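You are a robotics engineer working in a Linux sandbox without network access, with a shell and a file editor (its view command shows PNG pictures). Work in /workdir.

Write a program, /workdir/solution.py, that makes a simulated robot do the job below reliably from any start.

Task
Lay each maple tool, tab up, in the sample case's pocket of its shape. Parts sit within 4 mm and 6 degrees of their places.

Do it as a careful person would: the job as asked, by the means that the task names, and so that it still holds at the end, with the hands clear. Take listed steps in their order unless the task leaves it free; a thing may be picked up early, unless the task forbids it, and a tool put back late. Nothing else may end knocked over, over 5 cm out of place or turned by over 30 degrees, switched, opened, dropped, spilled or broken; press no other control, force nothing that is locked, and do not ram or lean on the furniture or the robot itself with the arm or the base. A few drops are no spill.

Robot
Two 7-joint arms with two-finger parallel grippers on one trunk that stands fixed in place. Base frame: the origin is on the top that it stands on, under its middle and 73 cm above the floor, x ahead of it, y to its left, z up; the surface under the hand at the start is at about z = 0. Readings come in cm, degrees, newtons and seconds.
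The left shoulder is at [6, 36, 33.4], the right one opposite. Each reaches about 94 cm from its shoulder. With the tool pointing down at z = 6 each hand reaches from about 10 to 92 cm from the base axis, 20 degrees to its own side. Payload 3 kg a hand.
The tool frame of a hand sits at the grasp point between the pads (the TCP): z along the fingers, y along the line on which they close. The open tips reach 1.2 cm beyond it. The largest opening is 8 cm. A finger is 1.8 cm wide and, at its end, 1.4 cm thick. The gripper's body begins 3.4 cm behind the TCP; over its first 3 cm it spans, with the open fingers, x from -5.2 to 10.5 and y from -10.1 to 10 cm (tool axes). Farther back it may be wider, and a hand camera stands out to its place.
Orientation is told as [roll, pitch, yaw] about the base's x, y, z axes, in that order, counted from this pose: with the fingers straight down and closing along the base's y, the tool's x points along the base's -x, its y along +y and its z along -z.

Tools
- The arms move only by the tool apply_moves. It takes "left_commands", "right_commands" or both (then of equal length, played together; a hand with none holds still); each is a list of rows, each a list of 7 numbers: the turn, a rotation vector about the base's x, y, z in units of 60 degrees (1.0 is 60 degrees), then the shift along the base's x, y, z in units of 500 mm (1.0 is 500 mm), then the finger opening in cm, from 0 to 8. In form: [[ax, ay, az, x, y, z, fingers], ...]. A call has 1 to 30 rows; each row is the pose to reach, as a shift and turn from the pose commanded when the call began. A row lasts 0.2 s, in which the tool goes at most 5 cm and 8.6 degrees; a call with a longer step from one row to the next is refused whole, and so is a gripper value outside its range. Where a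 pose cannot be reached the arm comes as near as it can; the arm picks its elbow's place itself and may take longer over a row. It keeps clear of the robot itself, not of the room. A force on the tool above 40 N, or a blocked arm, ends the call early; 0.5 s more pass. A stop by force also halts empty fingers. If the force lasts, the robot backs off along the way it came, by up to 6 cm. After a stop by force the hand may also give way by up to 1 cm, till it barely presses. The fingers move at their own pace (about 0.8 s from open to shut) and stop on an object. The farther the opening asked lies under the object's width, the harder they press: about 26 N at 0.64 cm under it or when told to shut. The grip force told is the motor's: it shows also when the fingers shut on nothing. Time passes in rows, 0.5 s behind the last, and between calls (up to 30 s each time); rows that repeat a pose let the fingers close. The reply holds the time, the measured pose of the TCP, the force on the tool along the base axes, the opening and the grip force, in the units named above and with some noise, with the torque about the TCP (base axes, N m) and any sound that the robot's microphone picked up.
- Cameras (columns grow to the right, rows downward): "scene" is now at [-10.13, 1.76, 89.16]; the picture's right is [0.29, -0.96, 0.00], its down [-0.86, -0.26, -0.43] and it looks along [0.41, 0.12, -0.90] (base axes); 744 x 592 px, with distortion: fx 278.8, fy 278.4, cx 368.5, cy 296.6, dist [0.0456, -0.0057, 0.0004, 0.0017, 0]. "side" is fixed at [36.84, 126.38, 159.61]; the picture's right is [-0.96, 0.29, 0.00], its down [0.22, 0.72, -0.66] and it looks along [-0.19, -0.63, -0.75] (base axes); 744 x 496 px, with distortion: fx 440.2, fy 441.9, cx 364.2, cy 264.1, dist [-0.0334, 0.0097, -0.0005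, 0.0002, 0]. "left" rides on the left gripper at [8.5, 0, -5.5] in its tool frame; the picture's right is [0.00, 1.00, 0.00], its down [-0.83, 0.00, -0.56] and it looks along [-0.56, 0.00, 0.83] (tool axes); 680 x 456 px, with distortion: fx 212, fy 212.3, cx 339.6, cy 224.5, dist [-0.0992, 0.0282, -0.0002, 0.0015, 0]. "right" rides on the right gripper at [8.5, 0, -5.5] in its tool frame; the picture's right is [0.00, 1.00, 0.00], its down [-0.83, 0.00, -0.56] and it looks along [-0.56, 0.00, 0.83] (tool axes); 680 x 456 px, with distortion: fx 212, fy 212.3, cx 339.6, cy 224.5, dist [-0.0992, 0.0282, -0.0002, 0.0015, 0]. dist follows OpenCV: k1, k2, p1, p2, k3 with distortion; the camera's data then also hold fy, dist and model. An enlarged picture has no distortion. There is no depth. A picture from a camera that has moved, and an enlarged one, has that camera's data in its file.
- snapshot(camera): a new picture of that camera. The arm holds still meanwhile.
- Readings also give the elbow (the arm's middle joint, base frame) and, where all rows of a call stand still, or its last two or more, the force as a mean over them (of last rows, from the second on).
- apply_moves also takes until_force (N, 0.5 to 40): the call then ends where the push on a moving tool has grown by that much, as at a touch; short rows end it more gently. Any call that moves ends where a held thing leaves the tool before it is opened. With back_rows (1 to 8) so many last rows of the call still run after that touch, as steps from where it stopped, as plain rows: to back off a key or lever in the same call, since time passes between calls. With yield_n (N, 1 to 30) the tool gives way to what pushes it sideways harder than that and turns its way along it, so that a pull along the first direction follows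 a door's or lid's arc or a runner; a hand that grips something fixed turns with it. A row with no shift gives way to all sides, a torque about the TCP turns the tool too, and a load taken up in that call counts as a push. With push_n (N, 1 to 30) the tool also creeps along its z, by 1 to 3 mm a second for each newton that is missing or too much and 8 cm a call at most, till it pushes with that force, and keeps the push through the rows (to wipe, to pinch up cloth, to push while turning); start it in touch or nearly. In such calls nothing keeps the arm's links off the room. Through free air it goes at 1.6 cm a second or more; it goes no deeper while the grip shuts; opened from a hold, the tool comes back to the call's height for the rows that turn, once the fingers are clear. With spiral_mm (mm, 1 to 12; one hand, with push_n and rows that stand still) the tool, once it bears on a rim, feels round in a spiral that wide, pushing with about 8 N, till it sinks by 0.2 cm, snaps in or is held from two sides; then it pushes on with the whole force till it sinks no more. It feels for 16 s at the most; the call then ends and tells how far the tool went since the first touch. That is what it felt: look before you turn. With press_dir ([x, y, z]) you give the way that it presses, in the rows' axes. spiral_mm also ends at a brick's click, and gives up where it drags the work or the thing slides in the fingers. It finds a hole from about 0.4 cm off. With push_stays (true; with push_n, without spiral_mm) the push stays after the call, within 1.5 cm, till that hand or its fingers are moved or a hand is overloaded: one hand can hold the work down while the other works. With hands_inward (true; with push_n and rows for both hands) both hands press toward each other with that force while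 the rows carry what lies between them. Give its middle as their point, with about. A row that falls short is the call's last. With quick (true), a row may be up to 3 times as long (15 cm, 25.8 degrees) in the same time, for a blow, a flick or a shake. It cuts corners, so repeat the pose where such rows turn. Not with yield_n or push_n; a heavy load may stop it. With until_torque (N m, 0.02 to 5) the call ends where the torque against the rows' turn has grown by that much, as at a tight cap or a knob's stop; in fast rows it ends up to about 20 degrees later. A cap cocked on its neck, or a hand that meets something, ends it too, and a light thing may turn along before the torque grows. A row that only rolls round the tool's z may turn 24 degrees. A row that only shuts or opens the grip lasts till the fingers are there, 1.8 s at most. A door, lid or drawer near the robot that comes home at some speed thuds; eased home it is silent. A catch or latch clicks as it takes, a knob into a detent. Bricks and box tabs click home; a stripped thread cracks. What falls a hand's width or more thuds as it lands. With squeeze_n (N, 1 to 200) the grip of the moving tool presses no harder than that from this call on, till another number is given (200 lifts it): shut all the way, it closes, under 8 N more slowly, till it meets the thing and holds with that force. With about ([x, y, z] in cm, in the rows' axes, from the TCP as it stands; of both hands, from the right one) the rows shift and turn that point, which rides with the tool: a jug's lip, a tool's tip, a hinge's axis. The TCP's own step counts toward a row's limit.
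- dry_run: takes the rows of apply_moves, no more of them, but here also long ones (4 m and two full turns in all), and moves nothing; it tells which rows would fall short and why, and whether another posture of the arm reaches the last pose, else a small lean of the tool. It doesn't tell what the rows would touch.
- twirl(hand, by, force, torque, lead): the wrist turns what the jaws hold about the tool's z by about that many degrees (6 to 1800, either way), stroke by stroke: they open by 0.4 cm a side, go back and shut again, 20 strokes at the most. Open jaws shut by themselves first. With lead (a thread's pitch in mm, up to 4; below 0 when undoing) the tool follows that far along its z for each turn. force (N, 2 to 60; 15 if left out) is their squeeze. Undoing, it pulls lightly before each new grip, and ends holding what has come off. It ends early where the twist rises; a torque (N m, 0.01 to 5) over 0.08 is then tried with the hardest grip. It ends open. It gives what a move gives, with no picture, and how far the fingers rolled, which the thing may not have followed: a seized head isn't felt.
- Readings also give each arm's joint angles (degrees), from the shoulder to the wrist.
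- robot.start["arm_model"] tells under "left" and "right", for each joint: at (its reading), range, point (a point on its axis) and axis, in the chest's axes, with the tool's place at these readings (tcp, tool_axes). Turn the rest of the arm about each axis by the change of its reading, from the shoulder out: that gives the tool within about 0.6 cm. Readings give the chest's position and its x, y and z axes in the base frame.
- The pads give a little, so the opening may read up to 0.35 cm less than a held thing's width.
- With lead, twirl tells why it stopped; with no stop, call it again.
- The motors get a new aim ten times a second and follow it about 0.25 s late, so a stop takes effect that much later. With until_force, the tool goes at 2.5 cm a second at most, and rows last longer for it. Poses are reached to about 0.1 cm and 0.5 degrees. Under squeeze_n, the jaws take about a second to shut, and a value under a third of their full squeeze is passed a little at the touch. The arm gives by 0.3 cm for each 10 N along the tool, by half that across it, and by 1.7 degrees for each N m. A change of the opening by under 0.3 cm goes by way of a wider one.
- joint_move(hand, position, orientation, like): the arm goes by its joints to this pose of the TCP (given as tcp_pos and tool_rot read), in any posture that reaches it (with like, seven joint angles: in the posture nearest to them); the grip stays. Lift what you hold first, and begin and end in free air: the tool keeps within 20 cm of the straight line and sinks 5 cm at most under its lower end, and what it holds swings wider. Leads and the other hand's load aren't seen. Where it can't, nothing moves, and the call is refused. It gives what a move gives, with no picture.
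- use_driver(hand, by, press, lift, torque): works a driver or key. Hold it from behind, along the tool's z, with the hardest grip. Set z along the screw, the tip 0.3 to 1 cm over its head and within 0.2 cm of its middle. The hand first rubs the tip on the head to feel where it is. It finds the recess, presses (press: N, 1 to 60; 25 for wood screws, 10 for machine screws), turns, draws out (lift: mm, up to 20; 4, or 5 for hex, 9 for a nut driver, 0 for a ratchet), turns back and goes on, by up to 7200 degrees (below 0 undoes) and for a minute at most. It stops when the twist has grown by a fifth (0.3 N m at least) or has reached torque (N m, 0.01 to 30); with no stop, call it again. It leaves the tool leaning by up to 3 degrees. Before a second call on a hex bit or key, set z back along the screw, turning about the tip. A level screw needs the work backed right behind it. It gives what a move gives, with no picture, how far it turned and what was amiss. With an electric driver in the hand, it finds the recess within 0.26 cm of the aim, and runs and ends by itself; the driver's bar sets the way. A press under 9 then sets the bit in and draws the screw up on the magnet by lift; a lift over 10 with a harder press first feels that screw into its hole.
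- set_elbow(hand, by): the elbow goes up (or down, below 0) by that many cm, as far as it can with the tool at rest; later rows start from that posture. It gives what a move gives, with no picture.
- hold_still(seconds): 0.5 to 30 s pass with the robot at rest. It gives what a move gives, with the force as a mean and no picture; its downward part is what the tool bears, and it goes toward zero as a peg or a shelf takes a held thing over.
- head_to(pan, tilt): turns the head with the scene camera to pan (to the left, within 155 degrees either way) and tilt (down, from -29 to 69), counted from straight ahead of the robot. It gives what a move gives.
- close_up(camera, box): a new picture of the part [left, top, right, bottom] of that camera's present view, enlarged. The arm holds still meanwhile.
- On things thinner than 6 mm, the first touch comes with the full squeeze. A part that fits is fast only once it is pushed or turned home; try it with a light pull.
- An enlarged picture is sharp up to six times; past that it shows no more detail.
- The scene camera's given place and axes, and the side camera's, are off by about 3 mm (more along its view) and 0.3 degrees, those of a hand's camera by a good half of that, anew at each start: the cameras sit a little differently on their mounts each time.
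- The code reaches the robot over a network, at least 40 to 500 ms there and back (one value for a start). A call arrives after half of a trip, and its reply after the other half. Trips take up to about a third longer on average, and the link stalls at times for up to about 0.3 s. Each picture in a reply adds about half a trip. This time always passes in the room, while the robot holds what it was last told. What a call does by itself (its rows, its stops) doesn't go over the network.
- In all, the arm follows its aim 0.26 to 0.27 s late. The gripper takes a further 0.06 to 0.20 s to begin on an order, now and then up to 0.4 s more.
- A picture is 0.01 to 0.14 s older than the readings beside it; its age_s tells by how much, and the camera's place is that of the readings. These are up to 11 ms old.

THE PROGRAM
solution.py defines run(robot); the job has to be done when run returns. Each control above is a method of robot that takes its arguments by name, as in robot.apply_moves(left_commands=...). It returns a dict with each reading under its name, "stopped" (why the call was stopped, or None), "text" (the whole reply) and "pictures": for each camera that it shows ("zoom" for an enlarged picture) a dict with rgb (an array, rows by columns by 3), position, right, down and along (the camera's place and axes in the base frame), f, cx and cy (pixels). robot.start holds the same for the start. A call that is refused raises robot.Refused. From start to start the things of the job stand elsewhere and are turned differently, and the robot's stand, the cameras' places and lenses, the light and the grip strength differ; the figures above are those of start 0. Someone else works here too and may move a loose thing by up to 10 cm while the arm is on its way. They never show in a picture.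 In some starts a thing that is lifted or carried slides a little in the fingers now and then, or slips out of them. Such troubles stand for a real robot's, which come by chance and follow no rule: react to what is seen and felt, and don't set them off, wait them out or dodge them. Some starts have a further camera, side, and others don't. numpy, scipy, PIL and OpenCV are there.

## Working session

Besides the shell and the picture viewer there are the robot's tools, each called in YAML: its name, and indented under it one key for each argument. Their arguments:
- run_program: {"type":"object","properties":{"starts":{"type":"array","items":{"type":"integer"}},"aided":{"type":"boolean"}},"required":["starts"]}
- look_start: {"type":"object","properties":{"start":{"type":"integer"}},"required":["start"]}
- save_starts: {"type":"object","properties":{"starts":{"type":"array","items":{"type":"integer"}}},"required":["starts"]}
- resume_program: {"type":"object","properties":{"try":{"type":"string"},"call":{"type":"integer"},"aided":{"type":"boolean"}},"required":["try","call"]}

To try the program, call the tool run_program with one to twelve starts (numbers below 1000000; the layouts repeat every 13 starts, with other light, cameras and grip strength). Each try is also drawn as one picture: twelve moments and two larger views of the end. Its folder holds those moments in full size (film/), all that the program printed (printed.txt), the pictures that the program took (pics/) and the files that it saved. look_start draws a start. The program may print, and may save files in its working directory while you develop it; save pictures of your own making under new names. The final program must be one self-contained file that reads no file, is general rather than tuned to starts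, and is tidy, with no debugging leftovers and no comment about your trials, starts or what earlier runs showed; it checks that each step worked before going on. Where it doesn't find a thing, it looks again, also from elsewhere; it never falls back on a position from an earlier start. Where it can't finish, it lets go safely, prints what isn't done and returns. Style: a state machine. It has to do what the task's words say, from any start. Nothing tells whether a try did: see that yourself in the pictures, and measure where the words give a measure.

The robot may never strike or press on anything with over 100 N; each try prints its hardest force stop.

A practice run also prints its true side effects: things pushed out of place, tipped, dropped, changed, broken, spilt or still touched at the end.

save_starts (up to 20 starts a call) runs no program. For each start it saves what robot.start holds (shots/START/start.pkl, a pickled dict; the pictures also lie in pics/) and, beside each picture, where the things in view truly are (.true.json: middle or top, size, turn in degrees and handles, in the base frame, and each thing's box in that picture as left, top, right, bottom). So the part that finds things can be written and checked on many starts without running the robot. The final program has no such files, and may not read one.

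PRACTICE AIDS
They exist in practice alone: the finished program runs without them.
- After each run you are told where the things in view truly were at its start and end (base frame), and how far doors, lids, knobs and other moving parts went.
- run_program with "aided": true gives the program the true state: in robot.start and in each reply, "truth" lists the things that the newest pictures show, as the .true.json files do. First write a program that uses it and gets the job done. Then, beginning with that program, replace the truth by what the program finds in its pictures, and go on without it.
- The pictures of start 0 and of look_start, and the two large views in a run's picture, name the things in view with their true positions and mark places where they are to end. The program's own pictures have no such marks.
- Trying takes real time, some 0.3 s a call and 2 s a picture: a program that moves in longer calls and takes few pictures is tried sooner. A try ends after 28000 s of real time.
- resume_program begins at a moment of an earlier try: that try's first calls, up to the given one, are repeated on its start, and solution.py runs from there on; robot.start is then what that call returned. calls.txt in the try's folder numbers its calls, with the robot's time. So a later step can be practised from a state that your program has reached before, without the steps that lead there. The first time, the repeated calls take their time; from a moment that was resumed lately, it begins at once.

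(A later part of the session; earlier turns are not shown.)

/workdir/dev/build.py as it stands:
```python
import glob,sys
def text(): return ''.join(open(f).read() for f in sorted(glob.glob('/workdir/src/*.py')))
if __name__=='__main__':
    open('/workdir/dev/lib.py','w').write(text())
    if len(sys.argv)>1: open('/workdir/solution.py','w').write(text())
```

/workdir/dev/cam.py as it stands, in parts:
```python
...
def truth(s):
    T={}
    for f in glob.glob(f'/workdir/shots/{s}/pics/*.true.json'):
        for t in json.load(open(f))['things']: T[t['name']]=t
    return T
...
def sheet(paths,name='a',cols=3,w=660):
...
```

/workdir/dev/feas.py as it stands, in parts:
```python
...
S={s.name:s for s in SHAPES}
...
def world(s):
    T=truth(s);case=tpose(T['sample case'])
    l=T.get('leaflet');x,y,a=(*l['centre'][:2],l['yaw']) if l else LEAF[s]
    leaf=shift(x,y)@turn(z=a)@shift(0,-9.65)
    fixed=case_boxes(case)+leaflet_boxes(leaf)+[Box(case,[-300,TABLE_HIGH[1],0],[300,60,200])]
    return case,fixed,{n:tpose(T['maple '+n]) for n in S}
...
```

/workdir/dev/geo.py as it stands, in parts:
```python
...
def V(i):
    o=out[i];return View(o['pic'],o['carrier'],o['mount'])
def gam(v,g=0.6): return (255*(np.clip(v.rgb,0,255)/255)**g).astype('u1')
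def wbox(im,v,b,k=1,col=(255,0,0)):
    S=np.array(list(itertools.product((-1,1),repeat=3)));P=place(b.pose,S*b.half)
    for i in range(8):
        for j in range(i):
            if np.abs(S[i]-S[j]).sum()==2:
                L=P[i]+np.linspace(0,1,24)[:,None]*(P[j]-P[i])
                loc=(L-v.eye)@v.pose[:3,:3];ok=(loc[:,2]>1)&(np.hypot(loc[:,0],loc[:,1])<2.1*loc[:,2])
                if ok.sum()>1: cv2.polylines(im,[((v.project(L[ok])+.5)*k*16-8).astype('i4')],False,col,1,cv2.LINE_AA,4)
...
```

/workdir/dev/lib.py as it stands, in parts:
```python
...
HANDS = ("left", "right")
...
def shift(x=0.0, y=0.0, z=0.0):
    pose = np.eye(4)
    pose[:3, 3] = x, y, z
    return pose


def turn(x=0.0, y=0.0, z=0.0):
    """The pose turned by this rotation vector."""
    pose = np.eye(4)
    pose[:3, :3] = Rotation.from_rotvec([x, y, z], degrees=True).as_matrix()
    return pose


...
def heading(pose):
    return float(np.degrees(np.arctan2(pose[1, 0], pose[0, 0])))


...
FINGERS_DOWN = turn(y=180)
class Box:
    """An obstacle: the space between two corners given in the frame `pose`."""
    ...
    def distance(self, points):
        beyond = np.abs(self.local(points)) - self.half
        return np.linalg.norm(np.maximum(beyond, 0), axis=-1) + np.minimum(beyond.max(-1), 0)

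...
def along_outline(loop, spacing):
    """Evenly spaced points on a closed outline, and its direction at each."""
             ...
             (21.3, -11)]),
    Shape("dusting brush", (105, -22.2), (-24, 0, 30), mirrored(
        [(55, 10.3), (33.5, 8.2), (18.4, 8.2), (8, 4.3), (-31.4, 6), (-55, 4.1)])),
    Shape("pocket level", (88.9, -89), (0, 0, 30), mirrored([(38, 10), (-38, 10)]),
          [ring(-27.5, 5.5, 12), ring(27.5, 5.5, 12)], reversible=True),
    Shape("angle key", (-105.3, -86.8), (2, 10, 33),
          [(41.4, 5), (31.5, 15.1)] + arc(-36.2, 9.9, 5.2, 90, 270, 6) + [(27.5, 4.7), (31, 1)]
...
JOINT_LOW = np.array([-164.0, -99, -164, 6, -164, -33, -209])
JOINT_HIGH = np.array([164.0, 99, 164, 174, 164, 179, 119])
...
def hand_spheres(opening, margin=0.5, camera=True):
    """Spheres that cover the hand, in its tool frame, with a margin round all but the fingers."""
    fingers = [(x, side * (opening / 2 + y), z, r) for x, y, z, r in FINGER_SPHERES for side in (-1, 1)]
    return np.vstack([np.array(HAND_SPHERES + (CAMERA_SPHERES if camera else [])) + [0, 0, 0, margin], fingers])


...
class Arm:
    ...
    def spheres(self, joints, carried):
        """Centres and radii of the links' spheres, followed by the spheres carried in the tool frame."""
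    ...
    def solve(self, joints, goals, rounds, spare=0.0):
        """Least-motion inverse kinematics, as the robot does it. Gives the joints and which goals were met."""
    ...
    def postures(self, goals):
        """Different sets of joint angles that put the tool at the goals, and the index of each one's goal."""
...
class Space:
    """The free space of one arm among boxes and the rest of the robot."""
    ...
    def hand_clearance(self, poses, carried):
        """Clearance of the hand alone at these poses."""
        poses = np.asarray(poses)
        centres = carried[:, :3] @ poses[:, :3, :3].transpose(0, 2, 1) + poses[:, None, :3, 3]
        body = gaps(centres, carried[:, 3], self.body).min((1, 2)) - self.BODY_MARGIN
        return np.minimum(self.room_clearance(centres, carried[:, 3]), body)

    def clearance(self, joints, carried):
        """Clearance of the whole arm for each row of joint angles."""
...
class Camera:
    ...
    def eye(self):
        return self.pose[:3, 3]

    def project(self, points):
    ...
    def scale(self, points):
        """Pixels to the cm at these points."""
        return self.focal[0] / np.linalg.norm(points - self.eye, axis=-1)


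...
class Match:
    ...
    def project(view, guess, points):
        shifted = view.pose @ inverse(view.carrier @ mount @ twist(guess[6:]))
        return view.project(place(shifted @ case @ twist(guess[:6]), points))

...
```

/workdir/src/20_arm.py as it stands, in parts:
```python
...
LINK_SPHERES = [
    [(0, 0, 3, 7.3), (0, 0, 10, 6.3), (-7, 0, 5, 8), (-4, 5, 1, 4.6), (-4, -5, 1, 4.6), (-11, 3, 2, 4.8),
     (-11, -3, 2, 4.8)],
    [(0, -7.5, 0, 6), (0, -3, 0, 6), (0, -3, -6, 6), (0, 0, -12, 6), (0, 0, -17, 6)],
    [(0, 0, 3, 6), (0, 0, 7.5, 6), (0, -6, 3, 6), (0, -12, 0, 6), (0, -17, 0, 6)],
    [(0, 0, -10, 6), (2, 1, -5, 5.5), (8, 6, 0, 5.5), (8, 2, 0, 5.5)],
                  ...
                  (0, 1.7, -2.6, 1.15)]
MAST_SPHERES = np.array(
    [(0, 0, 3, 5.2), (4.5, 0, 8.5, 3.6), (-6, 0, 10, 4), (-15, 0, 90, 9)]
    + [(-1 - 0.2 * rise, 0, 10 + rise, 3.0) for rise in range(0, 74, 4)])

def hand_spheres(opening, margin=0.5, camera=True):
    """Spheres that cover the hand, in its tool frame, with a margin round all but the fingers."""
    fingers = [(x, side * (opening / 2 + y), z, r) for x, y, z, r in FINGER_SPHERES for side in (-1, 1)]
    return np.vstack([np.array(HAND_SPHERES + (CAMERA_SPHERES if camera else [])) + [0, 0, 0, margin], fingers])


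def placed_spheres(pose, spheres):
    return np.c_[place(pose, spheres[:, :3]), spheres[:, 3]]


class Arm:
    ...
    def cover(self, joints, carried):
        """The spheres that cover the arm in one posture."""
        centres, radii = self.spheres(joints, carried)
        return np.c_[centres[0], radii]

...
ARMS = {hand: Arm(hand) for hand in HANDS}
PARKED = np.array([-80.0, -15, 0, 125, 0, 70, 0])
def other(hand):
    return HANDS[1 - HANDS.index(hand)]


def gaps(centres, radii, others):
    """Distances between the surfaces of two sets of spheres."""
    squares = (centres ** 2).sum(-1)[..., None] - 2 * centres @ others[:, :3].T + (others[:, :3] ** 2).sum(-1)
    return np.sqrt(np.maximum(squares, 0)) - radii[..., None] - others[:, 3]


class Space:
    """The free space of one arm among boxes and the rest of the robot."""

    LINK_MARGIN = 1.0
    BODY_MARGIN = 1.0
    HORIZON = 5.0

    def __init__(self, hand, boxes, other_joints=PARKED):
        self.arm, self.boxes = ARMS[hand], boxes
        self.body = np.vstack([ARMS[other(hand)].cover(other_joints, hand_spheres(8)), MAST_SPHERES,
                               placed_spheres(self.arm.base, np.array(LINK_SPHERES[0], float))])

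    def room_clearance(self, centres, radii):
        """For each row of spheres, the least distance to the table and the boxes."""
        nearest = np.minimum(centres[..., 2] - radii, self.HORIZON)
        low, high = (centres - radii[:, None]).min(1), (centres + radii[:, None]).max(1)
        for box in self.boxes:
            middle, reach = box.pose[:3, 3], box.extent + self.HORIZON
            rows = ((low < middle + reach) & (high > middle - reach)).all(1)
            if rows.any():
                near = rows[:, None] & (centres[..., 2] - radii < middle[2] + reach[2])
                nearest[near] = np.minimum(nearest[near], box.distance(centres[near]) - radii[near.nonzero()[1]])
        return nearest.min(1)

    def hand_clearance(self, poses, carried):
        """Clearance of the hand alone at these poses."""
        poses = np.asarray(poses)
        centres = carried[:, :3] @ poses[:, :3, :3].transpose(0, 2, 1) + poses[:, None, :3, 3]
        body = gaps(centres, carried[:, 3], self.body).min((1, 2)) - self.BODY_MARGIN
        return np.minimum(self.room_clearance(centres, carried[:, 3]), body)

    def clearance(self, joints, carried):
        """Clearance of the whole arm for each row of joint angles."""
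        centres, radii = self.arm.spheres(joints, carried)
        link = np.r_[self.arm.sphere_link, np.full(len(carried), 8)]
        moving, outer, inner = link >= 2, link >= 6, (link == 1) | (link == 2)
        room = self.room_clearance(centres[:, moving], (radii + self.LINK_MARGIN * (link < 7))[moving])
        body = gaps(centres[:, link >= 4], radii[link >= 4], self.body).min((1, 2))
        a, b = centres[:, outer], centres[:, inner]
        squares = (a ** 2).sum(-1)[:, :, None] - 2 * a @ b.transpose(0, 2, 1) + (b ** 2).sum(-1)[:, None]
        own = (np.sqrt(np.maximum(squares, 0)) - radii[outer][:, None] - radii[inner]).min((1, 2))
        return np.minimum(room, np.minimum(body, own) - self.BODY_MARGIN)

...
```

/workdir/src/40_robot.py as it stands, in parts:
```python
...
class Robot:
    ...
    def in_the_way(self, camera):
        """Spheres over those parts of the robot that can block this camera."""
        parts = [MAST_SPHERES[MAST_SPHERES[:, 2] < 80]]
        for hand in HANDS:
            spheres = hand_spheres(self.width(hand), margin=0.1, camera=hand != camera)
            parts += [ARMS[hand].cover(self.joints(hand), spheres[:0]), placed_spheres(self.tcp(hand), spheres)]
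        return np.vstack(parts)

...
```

```bash
cd /workdir/dev; cat > hard.py <<'E'
from feas import *
HARD=[(1,'clamp'),(1,'dusting brush'),(1,'pocket level'),(7,'clamp'),(9,'pocket level'),(9,'angle key')]
rng=np.random.default_rng(0)
def general(sh,body):
    G=[]
    pts=along_outline(sh.outline,0.1)[0]
    for a in range(0,360,15):
        R=turn(z=a)[:2,:2];loc=pts@R
        if body:
            sites=[]
            for u in np.arange(loc[:,0].min()+.6,loc[:,0].max()-.5,0.7):
                y=loc[np.abs(loc[:,0]-u)<0.9,1]
                if np.ptp(y)<5.5: sites.append((R@[u,(y.min()+y.max())/2],np.ptp(y),0.3))
        else: sites=[(sh.tab[:2]+[d,0],1.5,1.75) for d in (-sh.tab_size[0]/2+.5,0,sh.tab_size[0]/2-.5)]
        for xy,w,z in sites:
            for l in (-30,-20,-10,0,10,20,30,40,50,60,70,80):
                r=np.radians(l);h=z+1.25*np.cos(r)+.85*abs(np.sin(r))
                G.append((a,l,xy,w,shift(*xy,h)@turn(z=a)@FINGERS_DOWN@shift(x=-.45*np.sin(r))@turn(y=l)))
    return G
for s,n in HARD:
    case,fixed,poses=world(s);sh=S[n];p=poses[n]
    print('==',s,n,p[:2,3],heading(p),'case',case[:2,3],truth(s).get('leaflet',{}).get('centre'))
    HS=hand_spheres(3,0.5)
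    for body in (0,1):
      G=general(sh,body);P=p@np.array([g[-1] for g in G])
      for h in HANDS:
        sp=Space(h,fixed);cl=sp.hand_clearance(P,HS[:-10])
        ok=np.flatnonzero(cl>0);top=cl.max();ok=ok[np.argsort(-cl[ok])][:300]
        J,ow=sp.arm.postures(P[ok])
        if len(ok):
            o2=np.repeat(np.arange(len(ok)),20);J2,m=sp.arm.solve(rng.uniform(JOINT_LOW+20,JOINT_HIGH-20,(len(o2),7)),P[ok][o2],40,4.)
            n1=len(J);J=np.r_[J,J2[m]];ow=np.r_[ow,o2[m]]
        c=np.concatenate([sp.clearance(x,HS[:-10]) for x in np.array_split(J,len(J)//500+1)]) if len(J) else np.zeros(0)
        best={}
        for i,(o,x) in enumerate(zip(ok[ow],c)):
            if x>best.get(o,(-9,))[0]: best[o]=(x,i)
        L=sorted([(x,o,i) for o,(x,i) in best.items() if x>0],reverse=True)
        print('body' if body else 'tab',h,'handfree',len(ok),round(top,1),'armfree',len(L))
        for x,o,i in L[:3]: print('      ',round(x,1),G[o][:2],G[o][2],round(G[o][3],1),J[i].round(),'seeded' if i<n1 else '')
E
time python hard.py | sed 's/np.float64//g'
```

```text
== 1 clamp [14.2 -3.1] 96.00000000000001 case [ 32.5 -10. ] [64.4, -53.7, 13.3]
tab left handfree 0 -0.2 armfree 0
tab right handfree 0 -0.2 armfree 0
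body left handfree 0 -0.3 armfree 0
body right handfree 0 -0.3 armfree 0
== 1 dusting brush [ 52.8 -25.3] -55.0 case [ 32.5 -10. ] [64.4, -53.7, 13.3]
tab left handfree 0 -0.9 armfree 0
tab right handfree 0 -0.9 armfree 0
body left handfree 1 0.0 armfree 0
body right handfree 1 0.0 armfree 0
== 1 pocket level [59.  -4.4] -92.0 case [ 32.5 -10. ] [64.4, -53.7, 13.3]
tab left handfree 106 3.2 armfree 3
       0.3 (150, 60) [1. 0.] 1.5 [-19.  80.  57.  88.  -1.  50.  72.] seeded
       0.3 (150, 60) [0. 0.] 1.5 [-20.  79.  57.  89.  -1.  50.  71.] seeded
       0.3 (150, 60) [-1.  0.] 1.5 [-21.  79.  57.  90.  -1.  51.  71.] seeded
tab right handfree 106 3.2 armfree 0
body left handfree 210 3.0 armfree 1
       0.1 (150, 50) [-3.4  0.3] 2.6 [-9. 62. 39. 94. 18. 48. 60.] seeded
body right handfree 210 3.0 armfree 0
== 7 clamp [54.8 40. ] 113.0 case [32.5 20. ] [66.6, -24.8, 13.3]
tab left handfree 12 0.3 armfree 6
       0.3 (330, 60) [0.6 1.9] 1.5 [  84.  -95. -112.  119.  -42.   65.   84.] 
       0.3 (345, 60) [0.6 1.9] 1.5 [-102.   95.   64.  128.  -46.   49.   93.] 
       0.3 (285, 60) [0.6 1.9] 1.5 [-42.  56.  32.  96.  -1.  89.  30.] seeded
tab right handfree 12 0.3 armfree 0
body left handfree 186 2.4 armfree 128
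       2.3 (135, -10) [ 3.2 -1.9] 2.6 [  92.  -88. -106.  124.  -88.   74.  -78.] 
       2.1 (150, -10) [ 3.3 -1.5] 2.1 [-92.  95.  76. 127. -94.  77. -63.] 
       1.9 (150, -20) [ 3.3 -1.5] 2.1 [-94.  95.  75. 124. -84.  72. -70.] 
body right handfree 186 2.4 armfree 0
== 9 pocket level [56.1  7.7] -46.0 case [32.5  0. ] None
tab left handfree 38 1.8 armfree 2
       0.3 (90, 60) [-1.  0.] 1.5 [-17.  59.  36.  96.  19.  69.  46.] 
       0.1 (90, 60) [0. 0.] 1.5 [-28.  71.  51.  95.  -1.  67.  58.] seeded
tab right handfree 38 1.8 armfree 0
body left handfree 103 2.7 armfree 0
body right handfree 103 2.7 armfree 0
== 9 angle key [ 50.  -19.5] 70.0 case [32.5  0. ] None
tab left handfree 1 0.3 armfree 0
tab right handfree 1 0.3 armfree 1
       0.3 (180, 60) [-0.9  1. ] 1.5 [ 88.  82. -64. 150. 152. 113.  48.] 
body left handfree 9 0.6 armfree 4
       0.6 (0, -20) [-3.5  1. ] 1.0 [-86. -95. 100.  59.  70.  85. 107.] 
       0.2 (15, -20) [-3.5  0.9] 1.3 [  46.   71.   23.   53.  -34.   78. -205.] seeded
       0.0 (0, -30) [-2.8  1. ] 1.0 [ 88.  95. -78.  47.  58.  90. 114.] 
body right handfree 9 0.6 armfree 9
       0.6 (0, -20) [-3.5  1. ] 1.0 [ -83.   95.   67.  143. -108.   61.   -9.] 
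       0.2 (15, -20) [-3.5  0.9] 1.3 [ 109.  -72. -118.  140.  -90.   40.  -24.] 
       0.1 (180, 50) [-2.8  1. ] 1.0 [-89. -84. 114. 150. 146. 106.  50.] 
real	0m7.495s
user	0m6.309s
sys	0m0.907s
```

```bash
cd /workdir/dev; cat > g3.py <<'E'
from geo import *
import sys
B=[Box(np.eye(4),[-5,-2.6,7],[7,2.6,10.5])]
def circ(im,v,c,r,k,col=(0,255,0)):
    a=np.linspace(0,2*np.pi,40);P=np.c_[c[0]+r*np.cos(a),c[1]+r*np.sin(a),np.full(40,c[2])]
    cv2.polylines(im,[((v.project(P)+.5)*k*16-8).astype('i4')],False,col,1,cv2.LINE_AA,4)
ims=[]
for i in (5,6,9,11,15,0):
    v=V(i);k=6;im=cv2.resize(gam(v,.5),None,fx=k,fy=k,interpolation=cv2.INTER_CUBIC)
    for b in B: wbox(im,v,b,k)
    for z in (0,5.5): circ(im,v,(0,0,z),4.5,k)
    c=v.project(np.array([0,0,6.]));r=v.scale(np.array([0,0,6.]))*16*1.2
    im=cv2.copyMakeBorder(im,900,900,900,900,0);x,y=(c*k+900).astype(int);r=min(int(r*k),850)
    print(i,v.eye);ims.append(im[y-r:y+r,x-r:x+r])
sheet(ims,'a',3,640)
E
python g3.py
```

```text
5 [26.85 -7.4  30.61]
6 [38.8  -4.73 28.21]
9 [59.62 28.72 27.57]
11 [59.15 12.85 46.41]
15 [41.31  9.03 27.42]
0 [-9.86  0.44 89.18]
```

View /workdir/v/a.png

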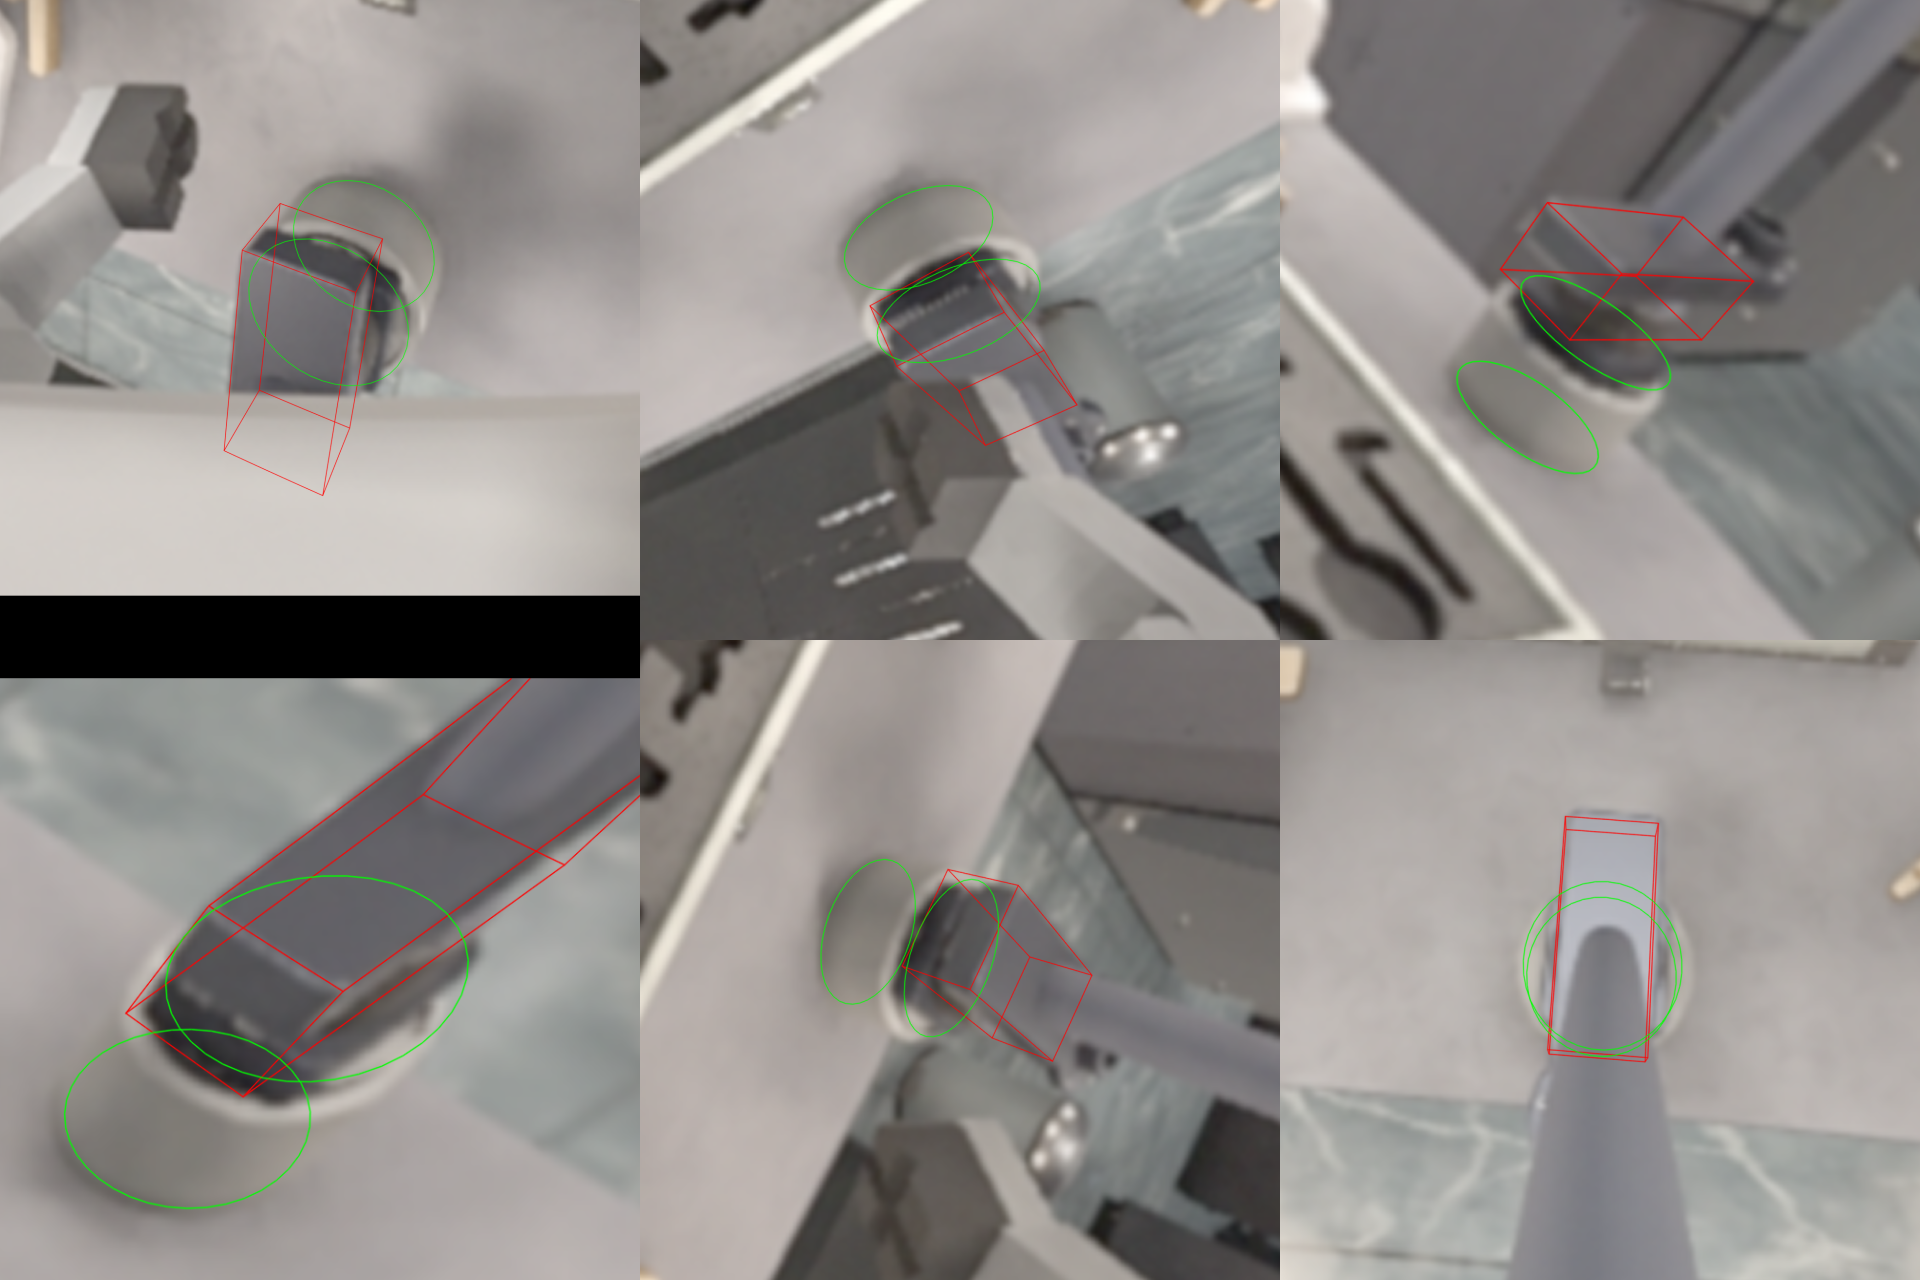

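```bash
cd /workdir/dev; grep -A1 '# cl' ../runs/010_start9/log.txt | cut -c1-200 | head -60; cat t3.py
```

```text
   # cl [5.]
9 17.7 joint_move right {'position': [28.0, -74.0, 28.7], 'orientation': [-0.0, -10.0, -60.0], 'like': [-60.0, -20.0, 0.0, 150.0, 0.0, 40.0, 0.0]} -> [27.94, -74.05, 28.67] [-0.2, -9.9, -60.1] [-61.1,
   # cl [5.]
10 18.9 joint_move right {'position': [24.4, -67.8, 21.1], 'orientation': [-0.0, 0.0, -60.0], 'like': [-60.0, -20.0, 0.0, 160.0, 0.0, 40.0, 0.0]} -> [24.3, -67.84, 21.1] [-0.1, -0.2, -60.2] [-60.6, -2
   # cl [5.]
11 20.0 joint_move right {'position': [22.8, -65.0, 18.4], 'orientation': [-0.0, 4.0, -60.0], 'like': [-60.0, -20.0, 0.0, 164.0, 0.0, 40.0, 0.0]} -> [22.72, -65.06, 18.37] [0.0, 4.0, -60.2] [-60.3, -1
   # cl [5.]
12 21.0 joint_move right {'position': [21.9, -63.6, 17.2], 'orientation': [-0.0, 6.0, -60.0], 'like': [-60.0, -20.0, 0.0, 166.0, 0.0, 40.0, 0.0]} -> [21.93, -63.6, 17.19] [-0.1, 5.8, -60.2] [-60.2, -2
   # cl [5.]
13 22.0 joint_move right {'position': [21.1, -62.1, 16.0], 'orientation': [-0.0, 8.0, -60.0], 'like': [-60.0, -20.0, 0.0, 168.0, 0.0, 40.0, 0.0]} -> [21.06, -62.1, 15.97] [0.1, 8.1, -60.2] [-60.0, -19
   # cl [5.]
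14 23.1 joint_move right {'position': [20.2, -60.6, 14.9], 'orientation': [-0.0, 10.0, -60.0], 'like': [-60.0, -20.0, 0.0, 170.0, 0.0, 40.0, 0.0]} -> [20.13, -60.59, 14.84] [-0.1, 9.6, -60.2] [-60.0, 
   # cl [5.]
15 24.1 joint_move right {'position': [19.3, -59.0, 13.8], 'orientation': [-0.0, 12.0, -60.0], 'like': [-60.0, -20.0, 0.0, 172.0, 0.0, 40.0, 0.0]} -> [19.2, -59.04, 13.83] [0.2, 12.0, -60.1] [-59.9, -
   # cl [5.]
16 25.5 joint_move right {'position': [24.9, -68.7, 15.4], 'orientation': [-0.0, -6.0, -60.0], 'like': [-60.0, -10.0, 0.0, 164.0, 0.0, 20.0, 0.0]} -> [24.85, -68.76, 15.36] [0.0, -5.8, -60.2] [-59.2, 
   # cl [5.]
17 26.5 joint_move right {'position': [24.0, -67.2, 14.2], 'orientation': [-0.0, -4.0, -60.0], 'like': [-60.0, -10.0, 0.0, 166.0, 0.0, 20.0, 0.0]} -> [23.94, -67.2, 14.17] [-0.2, -4.0, -60.2] [-59.4, 
   # cl [5.]
18 27.6 joint_move right {'position': [23.1, -65.6, 13.1], 'orientation': [-0.0, -2.0, -60.0], 'like': [-60.0, -10.0, 0.0, 168.0, 0.0, 20.0, 0.0]} -> [23.08, -65.59, 13.04] [0.2, -2.1, -60.2] [-58.8, 
   # cl [5.]
19 28.6 joint_move right {'position': [22.2, -64.0, 12.0], 'orientation': [-0.0, 0.0, -60.0], 'like': [-60.0, -10.0, 0.0, 170.0, 0.0, 20.0, 0.0]} -> [22.1, -63.97, 12.03] [-0.1, 0.0, -60.0] [-59.0, -1
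   # cl [5.]
20 29.6 joint_move right {'position': [21.2, -62.3, 11.0], 'orientation': [-0.0, 2.0, -60.0], 'like': [-60.0, -10.0, 0.0, 172.0, 0.0, 20.0, 0.0]} -> [21.17, -62.38, 10.98] [-0.1, 1.8, -60.0] [-59.0, -
   # cl [5.]
21 31.3 joint_move right {'position': [28.0, -74.0, 28.7], 'orientation': [-0.0, -10.0, -60.0], 'like': [-60.0, -20.0, 0.0, 150.0, 0.0, 40.0, 0.0]} -> [27.94, -74.09, 28.72] [0.0, -9.7, -59.9] [-60.6,
   # cl [5.]
22 33.0 joint_move right {'position': [31.9, -80.8, 37.4], 'orientation': [-0.0, -40.0, -60.0], 'like': [-60.0, -20.0, 0.0, 150.0, 0.0, 10.0, 0.0]} -> [31.82, -80.85, 37.32] [-0.2, -39.8, -59.9] [-60.
   # cl [5.]
23 34.2 joint_move right {'position': [32.6, -82.1, 41.0], 'orientation': [-0.0, -50.0, -60.0], 'like': [-60.0, -20.0, 0.0, 150.0, 0.0, 0.0, 0.0]} -> [32.52, -82.06, 41.04] [0.0, -50.1, -60.0] [-59.7,
   # cl [5.]
24 35.4 joint_move right {'position': [33.0, -82.8, 44.8], 'orientation': [-0.0, -60.0, -60.0], 'like': [-60.0, -20.0, 0.0, 150.0, 0.0, -10.0, 0.0]} -> [32.98, -82.8, 44.87] [0.0, -59.7, -59.9] [-59.7
   # cl [5.]
25 36.6 joint_move right {'position': [33.1, -82.9, 48.7], 'orientation': [-0.0, -70.0, -60.0], 'like': [-60.0, -20.0, 0.0, 150.0, 0.0, -20.0, 0.0]} -> [33.0, -82.86, 48.76] [-0.3, -70.0, -59.6] [-59.
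   # cl [5.]
26 37.7 joint_move right {'position': [32.9, -82.5, 51.9], 'orientation': [-0.0, -78.0, -60.0], 'like': [-60.0, -20.0, 0.0, 150.0, 0.0, -28.0, 0.0]} -> [32.83, -82.55, 51.87] [-0.8, -77.7, -59.1] [-59
   # cl [5.]
27 40.3 joint_move right {'position': [28.0, -74.0, 28.7], 'orientation': [-0.0, -10.0, -60.0], 'like': [-60.0, -20.0, 0.0, 150.0, 0.0, 40.0, 0.0]} -> [27.93, -74.08, 28.69] [-0.1, -10.0, -60.0] [-60.
   # cl [5.]
28 43.6 joint_move right {'position': [28.0, -74.0, 28.7], 'orientation': [9.9, 1.7, -159.9], 'like': [-60.0, -20.0, 0.0, 150.0, 0.0, 40.0, 100.0]} -> [27.91, -74.06, 28.65] [9.8, 1.6, -159.9] [-60.3,
   # cl [5.]
29 44.8 joint_move right {'position': [28.0, -74.0, 28.7], 'orientation': [9.4, 3.4, -169.7], 'like': [-60.0, -20.0, 0.0, 150.0, 0.0, 40.0, 110.0]} -> [27.94, -74.05, 28.65] [9.6, 3.4, -169.9] [-59.9,
   # cl [5.]
30 45.9 joint_move right {'position': [28.0, -74.0, 28.7], 'orientation': [9.2, 4.1, -173.7], 'like': [-60.0, -20.0, 0.0, 150.0, 0.0, 40.0, 114.0]} -> [27.93, -74.04, 28.65] [9.4, 3.9, -173.8] [-60.6,
   # cl [5.]
31 46.9 joint_move right {'position': [28.0, -74.0, 28.7], 'orientation': [8.9, 4.5, -176.6], 'like': [-60.0, -20.0, 0.0, 150.0, 0.0, 40.0, 117.0]} -> [27.95, -74.04, 28.67] [9.1, 4.5, -176.6] [-61.0,
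   # cl [5.]
32 51.4 joint_move right {'position': [27.9, -74.0, 28.7], 'orientation': [-6.1, -8.0, -23.1], 'like': [-60.5, -20.0, 0.5, 150.0, 0.2, 39.9, -36.6]} -> [27.92, -74.07, 28.64] [-6.0, -8.0, -23.1] [-60.
--
   # cl [5.]
34 57.2 joint_move right {'position': [28.0, -74.0, 28.7], 'orientation': [3.5, 9.4, 140.3], 'like': [-60.0, -20.0, 0.0, 150.0, 0.0, 40.0, -200.0]} -> [27.9, -74.08, 28.69] [3.4, 9.4, 140.4] [-60.8, -
   # cl [5.]
35 58.2 joint_move right {'position': [28.0, -74.0, 28.7], 'orientation': [4.1, 9.1, 144.3], 'like': [-60.0, -20.0, 0.0, 150.0, 0.0, 40.0, -204.0]} -> [27.93, -74.06, 28.68] [4.4, 9.1, 144.5] [-57.6, 
   # cl [5.]
36 59.3 joint_move right {'position': [28.0, -74.0, 28.7], 'orientation': [4.6, 8.9, 147.4], 'like': [-60.0, -20.0, 0.0, 150.0, 0.0, 40.0, -207.0]} -> [27.91, -74.08, 28.68] [4.7, 8.7, 147.3] [-57.1, 
   # cl [5.]
37 62.7 joint_move right {'position': [27.9, -74.1, 28.7], 'orientation': [-9.7, 2.4, 43.3], 'like': [-58.6, -20.0, -1.5, 150.0, -1.0, 40.0, -102.8]} -> [27.88, -74.08, 28.7] [-9.5, 2.4, 43.4] [-57.0,
from lib import *
import pickle,re
np.set_printoptions(precision=1,suppress=True,linewidth=170)
out=pickle.load(open('../runs/010_start9/out.pkl','rb'));print(len(out),out[0]['r'].keys())
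HS=hand_spheres(3,0);A=ARMS['right']
names=['L%d'%l for l in A.sphere_link]+['hand']*len(HAND_SPHERES)+['cam']*3+['fing']*10
link=np.r_[A.sphere_link,[8]*len(HS)]
for kind in range(3):
  rows=[]
  for o in out:
    if o['kind']!=kind: continue
    m=re.search(r'\(row (\d+): ([^;]*); short by ([\d.]+) cm',o['text'])
    if not m: rows.append((99,o['text'][:80],o['cl'].min()));continue
    k=int(m[1])-8
    if k<1: rows.append((98,'early',m[1],m[2]));continue
    q=o['q'][k-1:k+1];c,r=A.spheres(q,HS)
    L=ARMS['left'];lb=L.cover(o['left'],hand_spheres(8));own=A.cover(q[0],HS)
    body=np.vstack([lb,MAST_SPHERES,own[link<=2]]);bn=['o%d'%l for l in link]+['mast%d'%i for i in range(len(MAST_SPHERES))]+['own%d'%l for l in link[link<=2]]
    g=gaps(c,r,body);g[:,link<4]=99;g[:,link<6,-(link<=2).sum():]=99
    i,j=np.unravel_index(g[1].argmin(),g[1].shape)
    rows.append((round(float(g[1].min()),1),round(float(g[0].min()),1),names[i],bn[j],body[j,:3],c[1,i],m[2][:28],m[3]))
  print('kind',kind)
  for r in sorted(rows,key=lambda r:r[0]): print(*r)
```

```bash
cd /workdir/dev; python - <<'E'
p='/workdir/src/20_arm.py';s=open(p).read()
s=s.replace('''    [(0, 0, 3, 7.3), (0, 0, 10, 6.3), (-7, 0, 5, 8), (-4, 5, 1, 4.6), (-4, -5, 1, 4.6), (-11, 3, 2, 4.8),
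     (-11, -3, 2, 4.8)],
''','''    [(0, 0, 4, 6.5), (0, 0, 10, 6.3)],
''')
i=s.index("MAST_SPHERES = ");j=s.index("def hand_spheres")
s=s[:i]+'''STAND_SPHERES = np.array(
    [(0, 0, 2.5, 5), (-15, 0, 90, 9)] + [(-1 - 0.2 * rise, 0, 10 + rise, 3.0) for rise in range(0, 74, 4)]
    + [(x, side * 36 + y, z, r) for side in (-1, 1)
       for x, y, z, r in ((-1, 0, 5, 8), (2, 5, 1, 4.6), (2, -5, 1, 4.6), (-5, 3, 2, 4.8), (-5, -3, 2, 4.8))])
MAST_BRACKET = Box(np.eye(4), [-8, -2.8, 4], [7.2, 2.8, 10.6])


'''+s[j:]
i=s.index("    LINK_MARGIN = 1.0");j=s.index("    def room_clearance")
s=s[:i]+'''    LINK_MARGIN = 1.0
    STAND_MARGIN = 0.7
    ARM_MARGIN = 4.3
    HORIZON = 5.0

    def __init__(self, hand, boxes, other_joints=PARKED):
        self.arm, self.boxes = ARMS[hand], [*boxes, MAST_BRACKET]
        self.body = np.vstack([ARMS[other(hand)].cover(other_joints, hand_spheres(8)) + [0, 0, 0, self.ARM_MARGIN],
                               STAND_SPHERES + [0, 0, 0, self.STAND_MARGIN]])
        self.column = placed_spheres(self.arm.base, np.array(LINK_SPHERES[0])) + [0, 0, 0, self.ARM_MARGIN]

'''+s[j:]
s=s.replace('''        body = gaps(centres, carried[:, 3], self.body).min((1, 2)) - self.BODY_MARGIN
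''','''        body = gaps(centres, carried[:, 3], np.vstack([self.body, self.column])).min((1, 2))
''')
s=s.replace("link >= 6, (link == 1) | (link == 2)","link >= 6, link <= 2")
s=s.replace("centres[:, link >= 4], radii[link >= 4]","centres[:, link >= 3], radii[link >= 3]")
s=s.replace("np.minimum(room, np.minimum(body, own) - self.BODY_MARGIN)","np.minimum(room, np.minimum(body, own - self.ARM_MARGIN))")
open(p,'w').write(s)
p='/workdir/src/40_robot.py';s=open(p).read()
s=s.replace("MAST_SPHERES[MAST_SPHERES[:, 2] < 80]","STAND_SPHERES[STAND_SPHERES[:, 2] < 80]")
open(p,'w').write(s)
s=open('hard.py').read()
s=s.replace("G.append((a,l,xy,w,shift(*xy,h)@turn(z=a)@FINGERS_DOWN@shift(x=-.45*np.sin(r))@turn(y=l)))","""for off in (-1,-.5,0,.5,1): G.append((a,l,xy,off*(3.5-w/2),shift(*xy,h)@turn(z=a)@FINGERS_DOWN@shift(x=-.45*np.sin(r),y=off*(3.5-w/2))@turn(y=l)))""")
s=s.replace("ok=ok[np.argsort(-cl[ok])][:300]","nok=len(ok);ok=rng.permutation(ok)[:600]").replace("'handfree',len(ok)","'handfree',nok")
open('hard.py','w').write(s)
E
python build.py; time python hard.py | sed 's/np.float64//g'
```

```text
== 1 clamp [14.2 -3.1] 96.00000000000001 case [ 32.5 -10. ] [64.4, -53.7, 13.3]
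tab left handfree 50 1.2 armfree 47
       1.2 (75, 10) [-1.9  1.9] 2.8 [-157.  -38. -128.  140.  -80.   39.  -47.] 
       0.8 (270, 0) [0.6 1.9] -2.8 [ 52.  23.  22. 148. -38.  13. 115.] seeded
       0.7 (270, 0) [-0.7  1.9] -1.4 [ 68.  38.  19. 117. 156. -29. -70.] 
tab right handfree 50 1.2 armfree 50
       1.3 (75, 10) [-1.9  1.9] 2.8 [ 160.  -62. -107.  164. -104.   68.  -26.] 
       0.8 (270, 0) [0.6 1.9] -2.8 [ 60.  14.   5. 165. -50.   2. 109.] seeded
       0.7 (270, 0) [-0.7  1.9] -1.4 [ 65.  14.   2. 165. -43.   1. 104.] 
body left handfree 4 0.4 armfree 1
       0.1 (60, 20) [-3.1 -1.5] 2.5 [100.  28. -24. 141. -71.   6. -54.] seeded
body right handfree 4 0.4 armfree 1
       0.1 (60, 20) [-3.1 -1.5] 2.5 [  7.  31.  58. 160. -89.  46.  -7.] 
== 1 dusting brush [ 52.8 -25.3] -55.0 case [ 32.5 -10. ] [64.4, -53.7, 13.3]
tab left handfree 1 0.0 armfree 0
tab right handfree 1 0.0 armfree 0
body left handfree 26 0.6 armfree 0
body right handfree 26 0.6 armfree 0
== 1 pocket level [59.  -4.4] -92.0 case [ 32.5 -10. ] [64.4, -53.7, 13.3]
tab left handfree 613 3.3 armfree 16
       0.3 (150, 60) [0. 0.] 0.0 [-27.  95.  70.  88. -28.  54.  86.] 
       0.3 (150, 60) [0. 0.] 1.4 [ 150.  -95. -110.   92.  -29.   53.   87.] 
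       0.3 (150, 60) [-1.  0.] 1.4 [-31.  95.  70.  93. -30.  53.  87.] 
tab right handfree 613 3.3 armfree 0
body left handfree 1100 3.6 armfree 2
       0.1 (150, 50) [-3.4  0.3] 0.0 [-32.  95.  71.  92. -42.  55.  94.] 
       0.1 (150, 50) [-2.7  0.1] -2.0 [-17.  75.  53.  88.  -5.  48.  75.] seeded
body right handfree 1100 3.6 armfree 2
       0.1 (150, 40) [-3.4  0.3] -1.1 [-116.  -95.  101.   45.   60.  110.  -41.] 
       0.0 (150, 50) [-1.2 -0. ] 1.9 [-121.  -95.  108.   34.   50.  118.  -36.] 
== 7 clamp [54.8 40. ] 113.0 case [32.5 20. ] [66.6, -24.8, 13.3]
tab left handfree 256 2.0 armfree 122
       1.5 (330, 50) [-1.9  1.9] -2.8 [-89.  95.  70. 117. -52.  62.  94.] 
       1.5 (150, -30) [0.6 1.9] 2.8 [  89.  -95. -106.  123.  -74.   68.  -72.] 
       1.4 (135, -30) [-0.7  1.9] 2.8 [-85.  95.  76. 119. -71.  75. -83.] 
tab right handfree 256 2.0 armfree 0
body left handfree 920 3.6 armfree 398
       2.9 (165, -10) [ 3.2 -1.4] 1.2 [-92.  95.  76. 126. -95.  75. -48.] 
       2.5 (165, -10) [ 3.2 -1.4] 2.4 [-88.  88.  73. 124. -90.  68. -48.] 
       2.4 (120, -10) [ 2.7 -2.3] -2.1 [-91.  95.  77. 125. -91.  83. -93.] 
body right handfree 920 3.6 armfree 0
== 9 pocket level [56.1  7.7] -46.0 case [32.5  0. ] None
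tab left handfree 233 2.3 armfree 8
       0.3 (105, 60) [0. 0.] -2.8 [-44.  95.  70.  99. -33.  58.  85.] 
       0.3 (105, 60) [-1.  0.] -2.8 [ 134.  -95. -110.  101.  -33.   58.   85.] 
       0.3 (105, 60) [1. 0.] -2.8 [ 150.  -72. -127.   98.    4.   53.   64.] 
tab right handfree 233 2.3 armfree 0
body left handfree 554 3.0 armfree 0
body right handfree 554 3.0 armfree 0
== 9 angle key [ 50.  -19.5] 70.0 case [32.5  0. ] None
tab left handfree 18 0.6 armfree 1
       0.3 (225, 20) [-0.9  1. ] -2.8 [-92. -95.  95.  54.  81. 100. -31.] 
tab right handfree 18 0.6 armfree 17
       0.6 (255, 40) [-0.9  1. ] -2.8 [ 140.  -44. -134.  128.   -7.   52.   46.] 
       0.5 (240, 30) [-0.9  1. ] -2.8 [-37.  34.  44. 139.   2.  33.  53.] 
       0.5 (60, -30) [-0.9  1. ] 2.8 [ -41.   37.   47.  139.   -4.   33. -123.] 
body left handfree 73 1.4 armfree 34
       1.4 (45, -20) [-3.1  0.6] 2.4 [  70.   77.  -31.   44.   28.   85. -197.] seeded
       1.0 (30, -20) [-3.4  0.7] 2.7 [  67.   69.  -17.   54.    9.   77. -205.] 
       0.8 (30, -20) [-3.4  0.7] 1.3 [  65.   71.  -15.   51.    7.   78. -205.] seeded
body right handfree 73 1.4 armfree 73
       1.4 (45, -20) [-3.1  0.6] 2.4 [ -28.   30.   36.  146.    6.   16. -115.] 
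       1.0 (30, -20) [-3.4  0.7] 2.7 [ -30.   30.   39.  150.   11.    7. -105.] seeded
       0.8 (165, 40) [-3.2  1.1] 2.8 [ -68.   69.   51.  134. -131.    9. -145.] 
real	0m38.541s
user	0m34.436s
sys	0m7.608s
```

```bash
cd /workdir/dev; cat > hard2.py <<'E'
from feas import *
rng=np.random.default_rng(0)
NAMES=['foam','latch','w1','w2','w3','w4','lid','handle','board','foot','wedge1','wedge2','wall']
s,n=1,'dusting brush'
case,fixed,poses=world(s);sh=S[n];p=poses[n]
print({k:(v[:2,3],round(heading(v))) for k,v in poses.items()})
HS=hand_spheres(8,0.5)
pts=along_outline(sh.outline,0.1)[0]
def pose(x):
    u,a,l,off,roll=x;r=np.radians(l);h=.3+1.25*np.cos(r)+.85*abs(np.sin(r))+4.7*abs(np.sin(np.radians(roll)))
    return p@shift(u,0,h)@turn(z=a)@FINGERS_DOWN@shift(x=-.45*np.sin(r),y=off)@turn(x=roll)@turn(y=l)
lo=np.array([-5,0,-35,-2.5,0]);hi=np.array([5.3,360,80,2.5,0])
for R in (0,15):
  lo[4],hi[4]=-R,R
  X=rng.uniform(lo,hi,(30000,5));X[:,0]=5.3-np.abs(rng.normal(size=len(X)))*2;P=np.array([pose(x) for x in X])
  for h in ('right','left'):
    sp=Space(h,fixed);cl=np.concatenate([sp.hand_clearance(q,HS[:-10]) for q in np.array_split(P,30)])
    ok=np.argsort(-cl)[:300];print(h,cl[ok[[0,10,100,299]]])
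    o2=np.repeat(ok,30);J,m=sp.arm.solve(rng.uniform(JOINT_LOW+20,JOINT_HIGH-20,(len(o2),7)),P[o2],40,4.);J=J[m];o2=o2[m]
    c=np.concatenate([sp.clearance(x,HS[:-10]) for x in np.array_split(J,len(J)//500+1)])
    for i in np.argsort(-c)[:6]:
        C,r=sp.arm.spheres(J[i],HS[:-10]);link=np.r_[sp.arm.sphere_link,np.full(len(HS)-10,8)]
        D=np.array([b.distance(C[0])-r-(link<7) for b in fixed]);o=np.argsort(D.ravel())[:3]
        print('   ',round(c[i],1),round(cl[o2[i]],1),X[o2[i]],J[i].round(),[(NAMES[k//len(r)],int(link[k%len(r)]),round(float(D.ravel()[k]),1)) for k in o])
E
time python hard2.py
```

```text
{'stubby driver': (array([ 11.6, -50.9]), -120), 'mallet': (array([ 4.6, 20.1]), -108), 'open spanner': (array([ 21.9, -36.6]), 150), 'ring spanner': (array([19.5, 16.9]), -31), 'pliers': (array([ 35.6, -40.7]), -93), 'tape measure': (array([18.7, 29.6]), 45), 'magnifier': (array([ 36.8, -59.6]), -59), 'plumb bob': (array([35. , 33.4]), 85), 'clamp': (array([14.2, -3.1]), 96), 'dusting brush': (array([ 52.8, -25.3]), -55), 'pocket level': (array([59. , -4.4]), -92), 'angle key': (array([ 24.1, -51.1]), -123), 'try square': (array([41.9, 14.9]), -80)}
right [ 0.8  0.5  0.  -0.3]
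    -1.0 -0.1 [  4.3 228.9  -9.4   1.5   0. ] [ 109.  -95. -102.  123.  -92.   88. -122.] [('lid', 6, -1.0), ('lid', 5, -0.9), ('lid', 6, -0.6)]
    -1.0 -0.1 [  4.3 228.9  -9.4   1.5   0. ] [ -71.   95.   78.  123.  -92.   88. -122.] [('lid', 6, -1.0), ('lid', 5, -0.9), ('lid', 6, -0.6)]
    -1.0 -0.1 [  4.3 228.9  -9.4   1.5   0. ] [ 109.  -95. -102.  123.  -92.   88. -122.] [('lid', 6, -1.0), ('lid', 5, -0.9), ('lid', 6, -0.6)]
    -1.0 -0.1 [  4.3 228.9  -9.4   1.5   0. ] [ 109.  -95. -102.  123.  -92.   88. -122.] [('lid', 6, -1.0), ('lid', 5, -0.9), ('lid', 6, -0.6)]
    -1.0 -0.1 [  4.3 228.9  -9.4   1.5   0. ] [ 113.  -81. -108.  123.  -83.   75. -122.] [('lid', 5, -1.0), ('lid', 6, -1.0), ('lid', 6, -0.6)]
    -1.2 -0.2 [  4.7 234.   -7.2   1.8   0. ] [ -72.   95.   78.  124.  -95.   87. -127.] [('lid', 6, -1.2), ('lid', 6, -0.8), ('lid', 5, -0.4)]
left [ 0.8  0.5  0.  -0.3]
right [ 1.3  0.8  0.2 -0.3]
    -0.1 -0.1 [  4.6 222.5 -12.8  -1.   12. ] [ 108.  -90. -105.  122.  -81.   73. -122.] [('board', 8, -0.1), ('lid', 8, -0.0), ('lid', 8, -0.0)]
    -0.1 -0.1 [  4.6 222.5 -12.8  -1.   12. ] [ -72.   93.   76.  122.  -82.   76. -122.] [('board', 8, -0.1), ('lid', 8, -0.0), ('lid', 8, -0.0)]
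    -0.1 -0.1 [  4.6 222.5 -12.8  -1.   12. ] [ 112.  -78. -110.  123.  -71.   63. -124.] [('board', 8, -0.1), ('lid', 8, -0.0), ('lid', 8, -0.0)]
    -0.1 -0.1 [  4.6 222.5 -12.8  -1.   12. ] [ -73.   95.   77.  122.  -84.   78. -122.] [('board', 8, -0.1), ('lid', 8, -0.0), ('lid', 8, -0.0)]
    -0.1 -0.1 [  4.6 222.5 -12.8  -1.   12. ] [ -73.   95.   77.  122.  -84.   78. -122.] [('board', 8, -0.1), ('lid', 8, -0.0), ('lid', 8, -0.0)]
    -0.1 -0.1 [  4.6 222.5 -12.8  -1.   12. ] [ -73.   95.   77.  122.  -84.   78. -122.] [('board', 8, -0.1), ('lid', 8, -0.0), ('lid', 8, -0.0)]
left [ 1.3  0.8  0.2 -0.3]
    -5.9 -0.1 [  4.  111.1  56.5  -2.3   8.8] [37. 90. 23. 28. 40. 60. 66.] [('lid', 5, -5.9), ('handle', 5, -5.7), ('lid', 5, -5.1)]
    -6.0 -0.1 [  4.  111.1  56.5  -2.3   8.8] [39. 91. 16. 26. 47. 62. 66.] [('lid', 5, -6.0), ('handle', 5, -5.6), ('handle', 6, -5.0)]
    -6.1 -0.1 [  4.  111.1  56.5  -2.3   8.8] [39. 91. 14. 25. 49. 62. 66.] [('lid', 5, -6.1), ('handle', 5, -5.6), ('handle', 6, -5.0)]
    -6.3 -0.1 [  4.  111.1  56.5  -2.3   8.8] [28. 95. 54. 32.  4. 56. 73.] [('handle', 5, -6.3), ('lid', 5, -6.1), ('lid', 5, -5.2)]
    -6.3 -0.1 [  4.  111.1  56.5  -2.3   8.8] [28. 95. 54. 32.  4. 56. 73.] [('handle', 5, -6.3), ('lid', 5, -6.1), ('lid', 5, -5.2)]
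    -6.5 -0.1 [  4.  111.1  56.5  -2.3   8.8] [28. 95. 53. 32.  4. 56. 73.] [('handle', 5, -6.5), ('lid', 5, -6.1), ('lid', 5, -5.3)]
real	0m14.394s
user	0m13.255s
sys	0m0.984s
```

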